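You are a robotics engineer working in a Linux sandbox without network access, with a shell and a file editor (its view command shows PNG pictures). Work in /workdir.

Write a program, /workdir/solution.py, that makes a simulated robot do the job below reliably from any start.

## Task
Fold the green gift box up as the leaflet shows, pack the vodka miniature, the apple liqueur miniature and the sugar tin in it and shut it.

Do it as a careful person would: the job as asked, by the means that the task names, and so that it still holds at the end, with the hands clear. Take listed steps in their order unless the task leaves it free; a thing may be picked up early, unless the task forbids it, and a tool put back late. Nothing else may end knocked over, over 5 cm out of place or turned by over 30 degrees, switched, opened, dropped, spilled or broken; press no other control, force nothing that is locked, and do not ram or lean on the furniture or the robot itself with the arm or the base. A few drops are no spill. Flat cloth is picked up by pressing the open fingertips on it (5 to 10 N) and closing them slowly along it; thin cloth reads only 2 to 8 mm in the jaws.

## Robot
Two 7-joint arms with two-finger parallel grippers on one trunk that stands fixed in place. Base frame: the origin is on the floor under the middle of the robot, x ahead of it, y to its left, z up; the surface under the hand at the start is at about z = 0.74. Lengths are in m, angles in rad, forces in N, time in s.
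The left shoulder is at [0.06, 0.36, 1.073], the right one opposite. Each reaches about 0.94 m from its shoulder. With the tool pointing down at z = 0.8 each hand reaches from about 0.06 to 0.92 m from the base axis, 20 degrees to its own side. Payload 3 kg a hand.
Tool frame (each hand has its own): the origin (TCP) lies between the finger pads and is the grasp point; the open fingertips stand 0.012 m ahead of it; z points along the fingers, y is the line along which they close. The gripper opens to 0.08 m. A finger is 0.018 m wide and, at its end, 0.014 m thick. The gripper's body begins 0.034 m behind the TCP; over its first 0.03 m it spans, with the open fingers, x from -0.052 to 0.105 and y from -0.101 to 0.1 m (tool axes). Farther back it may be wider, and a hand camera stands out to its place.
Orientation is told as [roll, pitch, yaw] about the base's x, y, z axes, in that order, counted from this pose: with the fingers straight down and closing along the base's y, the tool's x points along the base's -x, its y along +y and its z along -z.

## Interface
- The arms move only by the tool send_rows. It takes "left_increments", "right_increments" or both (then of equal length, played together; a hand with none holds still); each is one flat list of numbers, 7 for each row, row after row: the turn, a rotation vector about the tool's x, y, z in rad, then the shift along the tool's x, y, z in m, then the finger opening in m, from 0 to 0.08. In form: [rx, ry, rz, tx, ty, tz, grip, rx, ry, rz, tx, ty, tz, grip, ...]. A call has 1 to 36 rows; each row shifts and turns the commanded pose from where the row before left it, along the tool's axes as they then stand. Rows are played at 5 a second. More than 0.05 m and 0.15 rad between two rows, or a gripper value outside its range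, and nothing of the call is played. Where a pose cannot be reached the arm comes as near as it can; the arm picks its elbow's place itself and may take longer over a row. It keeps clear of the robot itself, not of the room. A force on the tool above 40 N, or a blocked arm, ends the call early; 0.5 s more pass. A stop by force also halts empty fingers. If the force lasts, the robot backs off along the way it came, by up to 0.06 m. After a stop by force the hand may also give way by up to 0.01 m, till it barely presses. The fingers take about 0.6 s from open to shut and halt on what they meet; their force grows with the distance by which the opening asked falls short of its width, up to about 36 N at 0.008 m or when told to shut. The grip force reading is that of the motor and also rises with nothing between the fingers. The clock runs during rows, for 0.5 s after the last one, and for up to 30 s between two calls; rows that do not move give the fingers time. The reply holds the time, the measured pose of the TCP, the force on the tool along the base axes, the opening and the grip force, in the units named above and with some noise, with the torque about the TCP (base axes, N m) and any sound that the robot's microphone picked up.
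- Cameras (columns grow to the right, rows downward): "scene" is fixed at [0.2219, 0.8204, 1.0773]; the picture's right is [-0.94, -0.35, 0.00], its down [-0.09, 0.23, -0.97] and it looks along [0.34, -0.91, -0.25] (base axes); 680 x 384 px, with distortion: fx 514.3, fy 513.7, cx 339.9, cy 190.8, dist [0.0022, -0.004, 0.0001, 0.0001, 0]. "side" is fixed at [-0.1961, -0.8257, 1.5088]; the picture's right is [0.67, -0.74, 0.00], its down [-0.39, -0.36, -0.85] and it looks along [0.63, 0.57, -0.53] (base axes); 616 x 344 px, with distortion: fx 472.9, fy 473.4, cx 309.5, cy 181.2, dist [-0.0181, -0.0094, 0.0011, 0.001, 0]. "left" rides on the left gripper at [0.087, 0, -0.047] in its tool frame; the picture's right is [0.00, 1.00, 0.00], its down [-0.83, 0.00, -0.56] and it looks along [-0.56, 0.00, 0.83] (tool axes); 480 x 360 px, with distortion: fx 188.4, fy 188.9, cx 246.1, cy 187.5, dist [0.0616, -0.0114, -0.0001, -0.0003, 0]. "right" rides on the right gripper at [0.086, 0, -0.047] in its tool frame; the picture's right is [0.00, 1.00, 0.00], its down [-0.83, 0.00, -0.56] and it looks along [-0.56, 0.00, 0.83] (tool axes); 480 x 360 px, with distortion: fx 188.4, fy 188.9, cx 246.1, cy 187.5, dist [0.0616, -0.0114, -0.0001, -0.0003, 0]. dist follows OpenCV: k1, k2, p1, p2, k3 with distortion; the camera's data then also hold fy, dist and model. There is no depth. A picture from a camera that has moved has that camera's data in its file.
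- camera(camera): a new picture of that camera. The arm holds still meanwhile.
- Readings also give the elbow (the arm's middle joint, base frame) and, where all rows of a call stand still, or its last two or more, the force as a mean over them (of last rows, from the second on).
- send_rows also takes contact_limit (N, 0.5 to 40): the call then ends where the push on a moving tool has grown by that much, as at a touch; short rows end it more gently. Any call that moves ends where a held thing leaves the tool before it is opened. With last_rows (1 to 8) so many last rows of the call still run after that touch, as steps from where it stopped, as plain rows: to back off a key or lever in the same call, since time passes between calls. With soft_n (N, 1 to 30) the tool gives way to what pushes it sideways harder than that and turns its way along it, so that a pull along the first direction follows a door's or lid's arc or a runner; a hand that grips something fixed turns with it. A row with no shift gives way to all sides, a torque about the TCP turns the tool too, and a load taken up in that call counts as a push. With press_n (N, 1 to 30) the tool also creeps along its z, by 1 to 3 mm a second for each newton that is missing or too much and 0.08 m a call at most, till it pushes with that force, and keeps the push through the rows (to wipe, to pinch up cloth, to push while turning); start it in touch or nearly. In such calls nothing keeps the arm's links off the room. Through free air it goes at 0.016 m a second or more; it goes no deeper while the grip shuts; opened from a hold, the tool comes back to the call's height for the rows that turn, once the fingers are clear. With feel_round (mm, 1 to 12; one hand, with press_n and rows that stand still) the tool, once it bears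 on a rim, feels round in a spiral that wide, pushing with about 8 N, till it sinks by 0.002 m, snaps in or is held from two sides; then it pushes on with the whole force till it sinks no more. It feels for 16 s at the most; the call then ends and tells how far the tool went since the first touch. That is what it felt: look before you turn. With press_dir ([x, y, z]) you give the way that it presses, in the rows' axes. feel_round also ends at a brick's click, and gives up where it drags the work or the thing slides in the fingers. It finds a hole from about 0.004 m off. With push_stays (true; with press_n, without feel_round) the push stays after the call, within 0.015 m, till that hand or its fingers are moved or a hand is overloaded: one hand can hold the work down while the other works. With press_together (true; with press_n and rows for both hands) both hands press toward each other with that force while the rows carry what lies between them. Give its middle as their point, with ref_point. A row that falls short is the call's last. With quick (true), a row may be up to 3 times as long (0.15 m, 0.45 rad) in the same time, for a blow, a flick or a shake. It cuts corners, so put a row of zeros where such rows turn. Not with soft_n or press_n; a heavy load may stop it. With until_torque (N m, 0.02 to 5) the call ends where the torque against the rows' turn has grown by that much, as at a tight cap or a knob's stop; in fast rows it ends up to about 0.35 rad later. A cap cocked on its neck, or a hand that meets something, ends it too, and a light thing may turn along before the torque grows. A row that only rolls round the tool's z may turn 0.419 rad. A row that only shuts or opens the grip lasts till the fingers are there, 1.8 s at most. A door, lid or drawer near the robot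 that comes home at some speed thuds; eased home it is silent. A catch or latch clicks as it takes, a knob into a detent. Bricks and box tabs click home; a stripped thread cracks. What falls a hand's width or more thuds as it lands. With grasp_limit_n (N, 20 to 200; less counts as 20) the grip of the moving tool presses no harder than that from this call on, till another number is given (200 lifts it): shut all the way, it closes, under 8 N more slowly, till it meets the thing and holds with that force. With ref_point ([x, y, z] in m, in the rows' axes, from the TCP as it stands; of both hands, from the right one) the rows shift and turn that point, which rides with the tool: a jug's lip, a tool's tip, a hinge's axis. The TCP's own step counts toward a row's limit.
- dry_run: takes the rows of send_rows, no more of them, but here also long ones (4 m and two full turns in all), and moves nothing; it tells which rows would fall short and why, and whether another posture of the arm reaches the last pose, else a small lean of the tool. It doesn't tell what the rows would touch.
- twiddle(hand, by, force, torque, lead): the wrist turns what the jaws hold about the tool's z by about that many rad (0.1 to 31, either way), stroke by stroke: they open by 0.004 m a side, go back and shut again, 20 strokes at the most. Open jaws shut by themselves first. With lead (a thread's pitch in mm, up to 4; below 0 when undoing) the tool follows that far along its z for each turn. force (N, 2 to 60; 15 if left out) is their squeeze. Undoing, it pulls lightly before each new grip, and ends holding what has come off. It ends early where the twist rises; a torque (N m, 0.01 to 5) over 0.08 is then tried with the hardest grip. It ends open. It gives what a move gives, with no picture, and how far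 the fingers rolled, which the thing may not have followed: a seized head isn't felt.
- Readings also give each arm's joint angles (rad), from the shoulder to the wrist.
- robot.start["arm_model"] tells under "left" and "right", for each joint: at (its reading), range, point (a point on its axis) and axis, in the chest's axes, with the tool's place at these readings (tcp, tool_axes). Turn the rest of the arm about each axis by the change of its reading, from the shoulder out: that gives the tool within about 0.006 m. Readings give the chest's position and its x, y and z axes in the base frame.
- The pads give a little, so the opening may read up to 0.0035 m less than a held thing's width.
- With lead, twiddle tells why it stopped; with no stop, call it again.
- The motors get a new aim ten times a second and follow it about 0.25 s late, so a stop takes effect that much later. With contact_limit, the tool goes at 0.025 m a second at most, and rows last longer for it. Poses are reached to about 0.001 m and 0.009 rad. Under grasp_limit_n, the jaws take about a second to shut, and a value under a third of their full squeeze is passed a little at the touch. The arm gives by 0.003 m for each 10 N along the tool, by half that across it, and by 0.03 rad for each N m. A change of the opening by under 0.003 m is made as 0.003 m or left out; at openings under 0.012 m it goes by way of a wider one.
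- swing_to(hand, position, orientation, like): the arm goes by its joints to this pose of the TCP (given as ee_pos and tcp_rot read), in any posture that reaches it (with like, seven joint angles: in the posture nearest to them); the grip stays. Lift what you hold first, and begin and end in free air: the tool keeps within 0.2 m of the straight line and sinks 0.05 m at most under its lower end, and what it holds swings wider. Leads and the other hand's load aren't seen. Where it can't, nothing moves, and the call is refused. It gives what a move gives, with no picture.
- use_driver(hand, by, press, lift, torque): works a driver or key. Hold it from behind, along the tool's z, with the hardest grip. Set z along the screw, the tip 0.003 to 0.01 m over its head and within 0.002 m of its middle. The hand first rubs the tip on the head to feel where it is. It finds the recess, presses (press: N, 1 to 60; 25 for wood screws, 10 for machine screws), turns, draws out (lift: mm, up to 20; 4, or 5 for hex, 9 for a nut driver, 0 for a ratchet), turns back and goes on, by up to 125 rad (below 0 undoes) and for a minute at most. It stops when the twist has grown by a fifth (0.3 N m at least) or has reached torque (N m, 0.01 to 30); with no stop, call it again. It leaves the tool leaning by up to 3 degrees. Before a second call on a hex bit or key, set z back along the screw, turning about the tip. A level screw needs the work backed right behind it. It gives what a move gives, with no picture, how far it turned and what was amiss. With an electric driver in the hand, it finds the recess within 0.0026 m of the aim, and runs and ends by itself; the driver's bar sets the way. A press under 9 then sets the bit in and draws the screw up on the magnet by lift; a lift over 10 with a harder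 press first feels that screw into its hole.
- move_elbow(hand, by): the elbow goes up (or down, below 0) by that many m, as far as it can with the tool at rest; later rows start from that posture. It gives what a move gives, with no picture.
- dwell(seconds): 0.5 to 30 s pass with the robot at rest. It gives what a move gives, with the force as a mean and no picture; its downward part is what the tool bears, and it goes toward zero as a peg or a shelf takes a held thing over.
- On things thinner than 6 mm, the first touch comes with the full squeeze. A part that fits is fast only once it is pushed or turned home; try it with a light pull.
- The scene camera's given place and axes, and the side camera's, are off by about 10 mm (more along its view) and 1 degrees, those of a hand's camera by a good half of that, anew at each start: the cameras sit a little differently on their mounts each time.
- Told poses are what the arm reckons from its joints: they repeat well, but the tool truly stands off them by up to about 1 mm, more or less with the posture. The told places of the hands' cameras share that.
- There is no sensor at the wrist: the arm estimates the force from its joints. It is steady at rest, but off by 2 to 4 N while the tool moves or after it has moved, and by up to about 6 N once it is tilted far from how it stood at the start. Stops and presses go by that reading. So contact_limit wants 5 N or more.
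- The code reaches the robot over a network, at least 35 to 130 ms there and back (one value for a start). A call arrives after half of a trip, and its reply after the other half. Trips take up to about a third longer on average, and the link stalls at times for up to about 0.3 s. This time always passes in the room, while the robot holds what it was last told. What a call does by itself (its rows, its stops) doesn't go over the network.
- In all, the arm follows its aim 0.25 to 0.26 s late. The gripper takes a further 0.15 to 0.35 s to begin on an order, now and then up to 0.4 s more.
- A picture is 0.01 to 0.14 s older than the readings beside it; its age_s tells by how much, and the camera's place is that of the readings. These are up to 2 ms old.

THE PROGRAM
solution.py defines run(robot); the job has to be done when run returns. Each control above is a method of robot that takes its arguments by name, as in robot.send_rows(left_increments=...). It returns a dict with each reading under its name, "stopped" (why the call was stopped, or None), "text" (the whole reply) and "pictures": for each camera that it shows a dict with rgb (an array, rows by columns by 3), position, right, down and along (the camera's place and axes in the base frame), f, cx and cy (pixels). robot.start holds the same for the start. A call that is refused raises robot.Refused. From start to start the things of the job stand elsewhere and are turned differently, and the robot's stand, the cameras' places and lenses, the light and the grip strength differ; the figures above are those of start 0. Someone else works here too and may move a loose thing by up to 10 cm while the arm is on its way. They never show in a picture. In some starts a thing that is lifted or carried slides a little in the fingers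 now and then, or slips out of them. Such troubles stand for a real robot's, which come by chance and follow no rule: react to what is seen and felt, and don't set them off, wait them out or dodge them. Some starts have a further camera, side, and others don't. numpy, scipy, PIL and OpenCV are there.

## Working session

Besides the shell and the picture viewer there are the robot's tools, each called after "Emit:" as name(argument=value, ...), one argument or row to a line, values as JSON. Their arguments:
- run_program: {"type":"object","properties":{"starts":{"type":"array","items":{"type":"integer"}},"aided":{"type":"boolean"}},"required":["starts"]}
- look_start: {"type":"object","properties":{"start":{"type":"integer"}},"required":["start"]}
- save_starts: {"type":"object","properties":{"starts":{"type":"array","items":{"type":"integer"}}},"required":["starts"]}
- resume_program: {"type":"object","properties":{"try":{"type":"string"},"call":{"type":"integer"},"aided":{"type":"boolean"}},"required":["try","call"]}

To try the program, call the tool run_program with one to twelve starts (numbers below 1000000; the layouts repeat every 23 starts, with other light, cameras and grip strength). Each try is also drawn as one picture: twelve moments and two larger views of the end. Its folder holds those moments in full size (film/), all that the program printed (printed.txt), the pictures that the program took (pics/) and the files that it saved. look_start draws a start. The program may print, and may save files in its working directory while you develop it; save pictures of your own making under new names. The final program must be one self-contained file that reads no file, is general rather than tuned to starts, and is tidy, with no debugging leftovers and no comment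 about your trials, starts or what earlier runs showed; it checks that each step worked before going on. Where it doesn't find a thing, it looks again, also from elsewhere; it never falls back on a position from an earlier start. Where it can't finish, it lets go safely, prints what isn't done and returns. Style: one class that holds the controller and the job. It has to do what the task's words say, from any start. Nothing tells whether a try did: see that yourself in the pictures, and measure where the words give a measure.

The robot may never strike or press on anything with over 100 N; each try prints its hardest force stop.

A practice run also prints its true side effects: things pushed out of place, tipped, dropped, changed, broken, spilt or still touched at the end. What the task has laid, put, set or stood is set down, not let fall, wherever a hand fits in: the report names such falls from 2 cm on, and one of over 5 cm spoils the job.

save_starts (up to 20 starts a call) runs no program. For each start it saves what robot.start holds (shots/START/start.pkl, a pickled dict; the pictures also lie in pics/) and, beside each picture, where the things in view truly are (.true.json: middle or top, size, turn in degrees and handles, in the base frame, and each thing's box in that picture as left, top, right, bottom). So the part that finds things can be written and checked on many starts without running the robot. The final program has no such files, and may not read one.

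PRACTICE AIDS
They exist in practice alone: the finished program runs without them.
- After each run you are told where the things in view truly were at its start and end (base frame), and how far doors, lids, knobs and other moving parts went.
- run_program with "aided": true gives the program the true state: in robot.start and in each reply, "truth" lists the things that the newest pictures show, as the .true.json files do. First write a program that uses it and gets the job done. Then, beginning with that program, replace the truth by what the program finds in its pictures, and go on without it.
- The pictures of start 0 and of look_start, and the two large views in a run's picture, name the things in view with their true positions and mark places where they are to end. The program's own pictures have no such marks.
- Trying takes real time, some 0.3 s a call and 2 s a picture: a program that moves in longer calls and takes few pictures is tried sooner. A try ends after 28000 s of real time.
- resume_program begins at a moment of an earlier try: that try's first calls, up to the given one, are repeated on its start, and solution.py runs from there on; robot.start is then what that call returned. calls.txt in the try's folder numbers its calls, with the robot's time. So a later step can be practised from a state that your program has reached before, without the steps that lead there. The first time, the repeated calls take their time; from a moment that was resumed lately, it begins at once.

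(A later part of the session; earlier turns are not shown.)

```bash
cd /workdir && ls runs | tail -12 && wc -l dev/main.py dev/vis.py
```

```text
070_start7
071_start7
072_start4
073_start11
074_start100
074_start101
074_start102
074_start103
074_start104
074_start105
074_start106
074_start107
  803 dev/main.py
  607 dev/vis.py
 1410 total
```

```bash
cd /workdir && sed -n 1,420p dev/main.py
```

```text
# ---------------------------------------------------------------------- hand poses in the box's frame

def watching(side):
    return pose((side * 225, -10, 170), outward(side, 18))


def corner(side, x, y, z):
    """The shut fingers, leaning outward, with the inner edge of their tips at this place."""
    return pose((side * x, y, z), outward(side, 25), (-9, 0, 12))


def front_grip(side, x, z=51.5):
    return pose((side * x, -61.6, z), outward(side))


def front_edge(side, x, angle, radius, below):
    """Jaws 44 mm apart, with the back of one fingertip this far below the front wall's middle plane."""
    c, s = polar(angle)
    return pose((side * x, -61.6 - radius * c - below * s, 1.5 + radius * s - below * c), outward(side), (0, -side * 36, 12))


def ear_grip(wall, ear, lean, out=0.0):
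    grip = pose((-100, 97.6, 43.5), rx(-lean) @ ALONG, (0, 0, out))
    return hinge((0, 61.6, 1.5), rx(wall)) @ hinge((-100, 0, 1.5), ry(ear - 90)) @ grip


def on_inner_wall(wall, top, along):
    """A point on the outside of the inner wall, with the outer wall and both top creases at these angles."""
    inner = polar(wall + 2 * top)
    return (103.4, 1.5) + 62.9 * polar(wall) + 6.8 * polar(wall + top) + along * inner + 1.5 * np.array([inner[1], -inner[0]])


KEPT = 0.6  # the share of a fold that a crease keeps once it has been held for some seconds
LOOKOUTS = ((420, 230, 380, 14), (470, 190, 340, 0), (560, 320, 340, 20), (440, 420, 340, 25))


def rows_between(A, B):
    return max(apart(A, B) / 45, np.linalg.norm(twist(A, B)) / 0.135)


class Trouble(Exception):
    pass


class GiftBox:
    def __init__(self, robot):
        self.robot = robot
        self.state = dict(robot.start)
        self.aim = {h: self.measured(h) for h in HANDS}
        self.jaws = {h: 80.0 for h in HANDS}
        self.holding = {}
        self.clicks = 0
        self.shape, self.loose = {}, []
        self.table = self.leaflet = None
        self.whites, self.gifts = {}, {}
        self.lookouts = cycle(LOOKOUTS)

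    @property
    def box(self):
        return on_table(*(self.shape[k] for k in PLACE))

    # ------------------------------------------------------------------ control

    def call(self, control, **args):
        try:
            reply = getattr(self.robot, control)(**args)
        except self.robot.Refused as refusal:
            raise Trouble(str(refusal))
        self.state.update(reply)
        self.clicks += reply.get('text', '').count('click')
        return reply

    def measured(self, hand):
        axes = Rotation.from_euler('xyz', self.state[hand + '_tcp_rot']).as_matrix() @ DOWN
        return pose(np.array(self.state[hand + '_ee_pos']) * 1e3, axes)

    def width(self, hand):
        return self.state[hand + '_grip_width'] * 1e3

    def local(self, hand):
        return inverse(self.box) @ self.aim[hand]

    def play(self, ways, jaws=None, speed=200.0, **options):
        """Takes the hands through their poses (base frame) together, easing in and out."""
        count = max(len(way) for way in ways.values())
        ways = {h: [self.aim[h]] + way + way[-1:] * (count - len(way)) for h, way in ways.items()}
        widths = {h: np.broadcast_to((jaws or {}).get(h, self.jaws[h]), count) for h in ways}
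        length = [max(rows_between(w[i], w[i + 1]) for w in ways.values()) for i in range(count)]
        rows = []
        for i in range(count):
            before, after, marks = sum(length[:i]), sum(length[i + 1:]), [0.0]
            while len(marks) == 1 or marks[-1] < length[i] - 1e-9:
                starting = np.sqrt(0.44 * (before + marks[-1])) + 0.16
                ending = max(np.sqrt(0.44 * (length[i] - marks[-1] + after)) - 0.22, 0.06)
                marks.append(marks[-1] + min(speed / 225, 1.0, starting, ending))
            rows += [{h: (eased(h, blend(w[i], w[i + 1], m / marks[-1])), widths[h][i]) for h, w in ways.items()} for m in marks[1:]]
        while rows:
            rows = rows[self.send(rows[:36], **options):]

    def send(self, rows, **options):
        """Plays one call's rows and returns how many of them are done. A row on the way may fall short, the last one hardly."""
        args = {h + '_increments': [] for h in rows[0]}
        for row in rows:
            for h, (T, width) in row.items():
                T = blend(self.aim[h], T, 1.1 / max(rows_between(self.aim[h], T), 1.1))
                step = self.aim[h][:3, :3].T @ (T[:3, 3] - self.aim[h][:3, 3])
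                args[h + '_increments'] += [float(v) for v in (*twist(self.aim[h], T), *step / 1e3, width / 1e3)]
                self.aim[h], self.jaws[h] = T, width
        reply = self.call('send_rows', **args, **options)
        why, short = reply['stopped'], re.search(r'out of reach.*?row (\d+)', reply['text'])
        for h in HANDS:  # an arm that stays further off its aim than its load explains goes on from where it is
            if why or short or apart(self.measured(h), self.aim[h], 100) > 5 + 0.7 * np.linalg.norm(self.state[h + '_ft_force']):
                self.aim[h] = self.measured(h)
        if why:
            brushed = re.search(r'row (\d+) \((\w+) hand\).*left the tool', why)
            if not brushed or brushed[2] in self.holding:
                raise Trouble(why)
            return max(int(brushed[1]) - 1, 1)
        if short and int(short[1]) < len(rows):
            return int(short[1])
        if any(apart(self.measured(h), T) > 15 for h, (T, _) in rows[-1].items()):
            raise Trouble('a pose was out of reach')
        return len(rows)

    def move(self, hand, *way, jaws=None, speed=200.0):
        """Takes one hand through poses given in the box's frame."""
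        self.play({hand: [self.box @ T for T in way] or [self.aim[hand]]}, {} if jaws is None else {hand: jaws}, speed)

    def swing(self, hand, T):
        """Goes to a pose in free air. The elbow turns away from the other arm, or up if the hand is to lie flat."""
        T = eased(hand, T)
        rpy = Rotation.from_matrix(T[:3, :3] @ DOWN).as_euler('xyz').tolist()
        elbow_out = [-0.8, 1.1, 1.15, 2.3, -1.35, 0.65, 0.9 + (rpy[2] if hand == 'left' else -rpy[2])]
        like = elbow_out if T[2, 2] < -0.6 else [0, 0, 0, 2.5, 1.6, 0.9, -1.0]
        try:
            why = self.call('swing_to', hand=hand, position=(T[:3, 3] / 1e3).tolist(), orientation=rpy, like=like)['stopped']
        except Trouble:
            return self.play({hand: [T]})
        if why:
            raise Trouble(why)
        self.aim[hand] = T

    def fly(self, hand, T):
        """Rises above everything on the table and swings to a pose up there."""
        if self.aim[hand][2, 3] < TABLE + 260:
            self.play({hand: [raised(self.aim[hand], TABLE + 330)]})
        self.swing(hand, raised(T, TABLE + 330))

    def come_in(self, side, T, jaws=None):
        """Steps aside from the box, turns the hand there and comes back from that side to a pose in free air."""
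        hand, here, aside = hand_of(side), self.local(hand_of(side)), (side * 290, np.clip(T[1, 3], -10, 80))
        self.move(hand, raised(here, 150), pose((side * 290, np.clip(here[1, 3], -10, 80), max(here[2, 3], 170)), here[:3, :3]))
        self.swing(hand, self.box @ pose((*aside, max(T[2, 3], 170)), T[:3, :3]))
        self.move(hand, raised(T, 150), T, jaws=jaws)

    def pinch(self, hand, name, thickness=3.0):
        self.move(hand, jaws=0)
        self.holding[hand] = name
        self.check_grip(hand, thickness)

    def check_grip(self, hand, thickness):
        if abs(self.width(hand) - thickness) > 1.5 + thickness / 10:
            raise Trouble(f'the {self.holding[hand]} is not between the fingers')

    def let_go(self, hand, width=30.0, rise=0.0):
        self.holding.pop(hand, None)
        self.play({hand: [self.aim[hand]]}, {hand: width})
        if rise:
            self.play({hand: [shift(z=rise) @ self.aim[hand]]})

    def wait(self, seconds):
        why = self.call('dwell', seconds=float(seconds))['stopped']
        if why:
            raise Trouble(why)

    def back_off(self):
        """Lets go of everything and draws both hands out of the work."""
        self.aim = {h: self.measured(h) for h in HANDS}
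        for hand in HANDS[::-1]:
            with suppress(Trouble):
                if self.width(hand) > self.jaws[hand] + 1 or hand in self.holding:
                    self.let_go(hand, min(self.width(hand) + 20, 80))
                if self.aim[hand][2, 3] < TABLE + 260:
                    out = self.aim[hand] @ shift(z=-60)
                    self.play({hand: [out, raised(out, TABLE + 150)]}, speed=120)

    # ------------------------------------------------------------------ looking

    def views(self, *hands):
        pictures = {h: self.call('camera', camera=h)['pictures'][h] for h in hands or HANDS}
        return [make_view(h, picture, {g: (self.measured(g), self.width(g)) for g in HANDS}) for h, picture in pictures.items()]

    def overview(self, x, y, z, lean):
        for side in sorted(SIDES, key=lambda side: -side * self.aim[hand_of(side)][1, 3]):
            self.fly(hand_of(side), pose((x, -side * y, TABLE + z), ry(lean) @ DOWN))
        if min(self.jaws.values()) < 80:
            self.play({h: [self.aim[h]] for h in HANDS}, dict.fromkeys(HANDS, 80))
        return self.views()

    def look(self, *changed, views=None):
        """Brings the box's place and creases up to date. Returns how far the box has moved."""
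        self.loose += [name for name in changed if name not in self.loose]
        result, before = track(views or self.views(), self.shape, self.loose, changed), self.box
        if result.share < 0.4:
            raise Trouble('the box is not clearly seen')
        self.shape = result.shape
        return apart(before, self.box, 100)

    def angle(self, name):
        return self.shape.get(name, 0.0)

    def panel(self, name, **angles):
        """A panel's pose in the box's frame, with some creases at other angles than they have now."""
        return panel_poses({**self.shape, **angles})[name]

    def hover(self, poses, jaws=None):
        """Brings the hands to poses near the box, and follows it if it is no longer where it was."""
        for _ in range(3):
            self.play({h: [self.box @ T] for h, T in poses.items()}, jaws)
            if self.look() < 12:
                return
        raise Trouble('the box does not stay in its place')

    def watch(self, *changed):
        for side in SIDES:
            if hand_of(side) not in self.holding:
                self.come_in(side, shift(z=110 if side > 0 and 'lid' in changed else 0) @ watching(side), jaws=80)
        try:
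            self.look(*changed)
        except Trouble:
            self.look(*changed, views=self.overview(*next(self.lookouts)))
            raise

    def spot(self, name, views, z=0.0):
        found = find_gift(GIFTS[name], views, self.shape, self.table, self.whites, z)
        if found is not None:
            self.gifts[name] = found
        return found is not None

    def seek(self, name):
        if not any(self.spot(name, self.overview(*lookout)) for lookout in LOOKOUTS):
            raise Trouble(f'the {name} is nowhere to be seen')

    def survey(self):
        """Finds everything on the table, and calibrates both hand cameras on the flat blank."""
        views = self.overview(*next(self.lookouts)) + self.overview(*next(self.lookouts))
        shape = search_box(views, {})
        hub = (placed(shape)[0] @ HUB)[:3, 3]
        for x, y, z, yaw, lean in ((-70, 150, 150, 0, 0), (0, 190, 130, 90, 15), (0, 110, 70, 90, 0)):
            self.play({hand_of(side): [pose(hub + (x, -side * y, z), rz(side * yaw) @ ry(-lean) @ DOWN)] for side in SIDES})
            views += self.views()
        self.shape, share, _ = calibrate(views, shape)
        if share < 0.65:
            raise Trouble('the blank is not clearly seen')
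        self.table = find_table(views[:2], self.shape)
        self.whites = {view['name']: table_colour(view, self.shape, self.table) for view in views[:2]}
        self.leaflet = find_leaflet(views[:4], self.shape, self.whites)
        for name in GIFTS:
            if not self.spot(name, views[:4]):
                self.seek(name)

    # ------------------------------------------------------------------ laying the blank out

    def hub(self):
        return np.array([*(self.box @ HUB)[:2, 3], self.shape['yaw']])

    def drag_to(self, goal):
        """Slides and turns the flat blank under one fingertip corner of each hand."""
        def fingers(place, z):
            return {hand_of(side): on_table(*place) @ pose((side * 100, 0, z), outward(side, 4) @ rx(4), (9, 14, 12)) for side in SIDES}

        for _ in range(12):
            start = self.hub()
            to_go = np.r_[goal[:2] - start[:2], wrap(goal[2] - start[2])]
            if np.linalg.norm(to_go[:2]) < 7 and abs(to_go[2]) < 2.5:
                return
            stroke = to_go / max(np.ceil(abs(to_go[2]) / 36), 1)
            first = np.r_[start[:2], -90 - stroke[2] / 2]
            for hand, T in fingers(first, 90).items():
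                if self.aim[hand][2, 3] > TABLE + 150:
                    self.fly(hand, T)
            self.play({h: [shift(z=60) @ T, T] for h, T in fingers(first, 8).items()}, dict.fromkeys(HANDS, 0))
            self.play({h: [T] for h, T in fingers(first, -1).items()}, speed=15)
            self.play({h: [fingers(first + s * stroke, -1)[h] for s in steps(0.2, 1, 0.2)] for h in HANDS}, speed=80)
            self.play({h: [shift(z=20) @ self.aim[h], T] for h, T in fingers((*(first + stroke)[:2], -90), 90).items()})
            x, y, _ = moved(on_table(*start + stroke), -HUB[:3, 3])
            self.shape.update(x=x, y=y, yaw=wrap(start[2] + stroke[2]))
            self.look()
        raise Trouble('the blank does not follow the fingers')

    def lay_out(self):
        route, in_the_way = plan_route(self.hub(), self.table, self.leaflet, self.gifts)
        swept = np.concatenate([moved(on_table(*place) @ inverse(HUB), at_height(RIM_POINT[::4], 0)) for place in along_route(route)])
        for name in in_the_way:
            self.seek(name)
            self.put_aside(name, swept, 95)
        if in_the_way:
            self.look(views=self.overview(*LOOKOUTS[0]))
        for place in route[1:]:
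            self.drag_to(place)

    # ------------------------------------------------------------------ folding

    def crease(self, name, least, wanted, overbend, bent_along=()):
        """Overbends a crease, further each time, until it stays at `least` degrees or more."""
        target = wanted / KEPT
        for _ in range(4):
            if self.angle(name) >= least:
                return
            overbend(min(target, 166))
            self.shape[name] = wanted
            self.look(name, *bent_along)
            if self.angle(name) > least - 12:
                target += (wanted - self.angle(name)) / KEPT
        if self.angle(name) < least - 3:
            raise Trouble(f'the {name} does not stay folded')

    def pry_front(self):
        """Pushes the front wall's edge up by friction, with a fingertip of the other hand behind the blank as a stop."""
        def stop(y, z):
            return pose((-side * 130, y, z), rx(-1.6) @ outward(-side), (0, side * 39, 12))

        side = -1 if self.shape['y'] > 70 and self.shape['x'] > 445 else 1
        hand, holder = hand_of(side), hand_of(-side)
        x = next(x for x in range(-70, 300, 5) if np.linalg.norm((moved(self.box, (side * x, -268, 0)) - SHOULDERS[holder])[:2]) > 125)
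        edge = partial(front_edge, side, x, below=0.5)
        self.hover({holder: stop(125, 70), hand: shift(x=side * 70, z=55) @ edge(0, 70)}, {holder: 78, hand: 44})
        self.play({holder: [self.box @ stop(125, 8)], hand: [self.box @ shift(z=z) @ edge(0, 70) for z in (40, 4)]})
        self.move(holder, stop(124.5, 2), stop(121.8, 0.6), stop(121.8, -3.5), speed=10)
        self.move(hand, edge(0, 66), edge(0, 58.5), speed=10)
        self.move(hand, *[edge(a, 58.5) for a in steps(3, 62, 4)], speed=20)
        self.wait(4)
        self.move(hand, edge(35, 95))
        self.stand_back()

    def overbend_front(self, target):
        def press(z):
            return pose((-50, 140, z), outward(-1, 4) @ rx(-3), (9, -54, 12))

        def behind(angle):
            if angle >= 90:
                return shift(y=1.6) @ front_edge(1, 40, angle, 50, 1.5)
            return shift(y=1.6, z=-np.interp(angle, (40, 90), (11, 12.7))) @ front_edge(1, 40, angle, 62.7, 1.5)

        ready = front_edge(1, 40, 0, 70, -4.5)
        self.play({'left': [self.box @ press(z) for z in (90, 8)], 'right': [self.box @ shift(z=z) @ ready for z in (100, 10)]}, {'left': 80, 'right': 44})
        self.move('left', press(-4), speed=15)
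        self.move('right', ready, *[behind(a) for a in steps(15, target + 4, 7)], speed=60)
        self.wait(10)
        self.move('right', *[behind(a) for a in steps(target - 5, 70, 12)], speed=120)
        self.stand_back()

    def stand_back(self):
        self.play({hand_of(side): [raised(self.aim[hand_of(side)], TABLE + 110), self.box @ watching(side)] for side in SIDES})

    def raise_front(self):
        self.watch('front')
        if self.angle('front') < 12:
            self.pry_front()
            self.look('front')
            if self.angle('front') < 12:
                raise Trouble('the front wall did not come up')
        self.crease('front', 86.5, 91, self.overbend_front, [hand + ' front ear' for hand in HANDS])

    def hold_front(self, side, x=25.0):
        hand = hand_of(side)
        self.move(hand, front_grip(side, 225, 160))
        self.hover({hand: front_grip(side, x, 125)}, {hand: 40})
        self.move(hand, front_grip(side, x))
        self.pinch(hand, 'front wall')
        self.shape['front'] = 90

    def leave_front(self, side):
        self.let_go(hand_of(side))
        self.move(hand_of(side), shift(z=80) @ self.local(hand_of(side)), front_grip(side, 225, 160), watching(side), jaws=[30, 80, 80])

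    def get_under(self, side, edge, y, lift):
        """Tips the blank up by its front wall and puts the other hand's fingertips under a panel's edge."""
        hand, holder = hand_of(side), hand_of(-side)
        rest = self.local(holder)
        self.play({hand: [self.box @ corner(side, edge + 25, y, 110)], holder: [self.box @ shift(z=lift) @ rest]}, {hand: 0})
        self.move(hand, corner(side, edge + 12, y, 22), corner(side, edge - 8.5, y, 22), speed=120)
        self.move(holder, rest, speed=80)

    def overbend_back_ear(self, side, target):
        def at(angle):
            x, z = (100, 1.5) + 46 * polar(angle - 2)
            return corner(side, x, 88, z)

        hand, start = hand_of(side), self.angle(hand_of(side) + ' back ear')
        if start < 50:
            self.get_under(side, 157.5, 88, 80)
        else:
            self.move(hand, corner(side, 170, 88, 100), corner(side, 170, 88, 25), jaws=0)
        self.move(hand, *[at(a) for a in steps(30, target, 12)], speed=90)
        self.wait(7)
        self.move(hand, *[at(a) for a in steps(135, 65, 18)], corner(side, 140, 88, 100), watching(side))

    def overbend_front_ear(self, side, target):
        def at(angle, z=42.0):
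            c, s = polar(angle)
            x, y = (100, -62.3) + np.interp(angle, (90, 140), (34, 46)) * polar(angle) + (1.5 + 14 * abs(c)) * np.array([s, -c])
            return corner(side, x, y, z)

        hand = hand_of(side)
        self.move(hand, at(-50, 100), at(-50), jaws=0)
        self.move(hand, *[at(a) for a in steps(-40, target, 12)], speed=90)
        self.wait(7)
        self.move(hand, *[at(a) for a in steps(135, 65, 18)], at(65, 100), watching(side))

    def fold_ears(self, side):
        hand = hand_of(side)
        self.watch(hand + ' back ear', hand + ' front ear')
        self.hold_front(-side)
        self.look()
        self.crease(hand + ' back ear', 82, 88, partial(self.overbend_back_ear, side))
        self.crease(hand + ' front ear', 82, 88, partial(self.overbend_front_ear, side))
        if side > 0:
```

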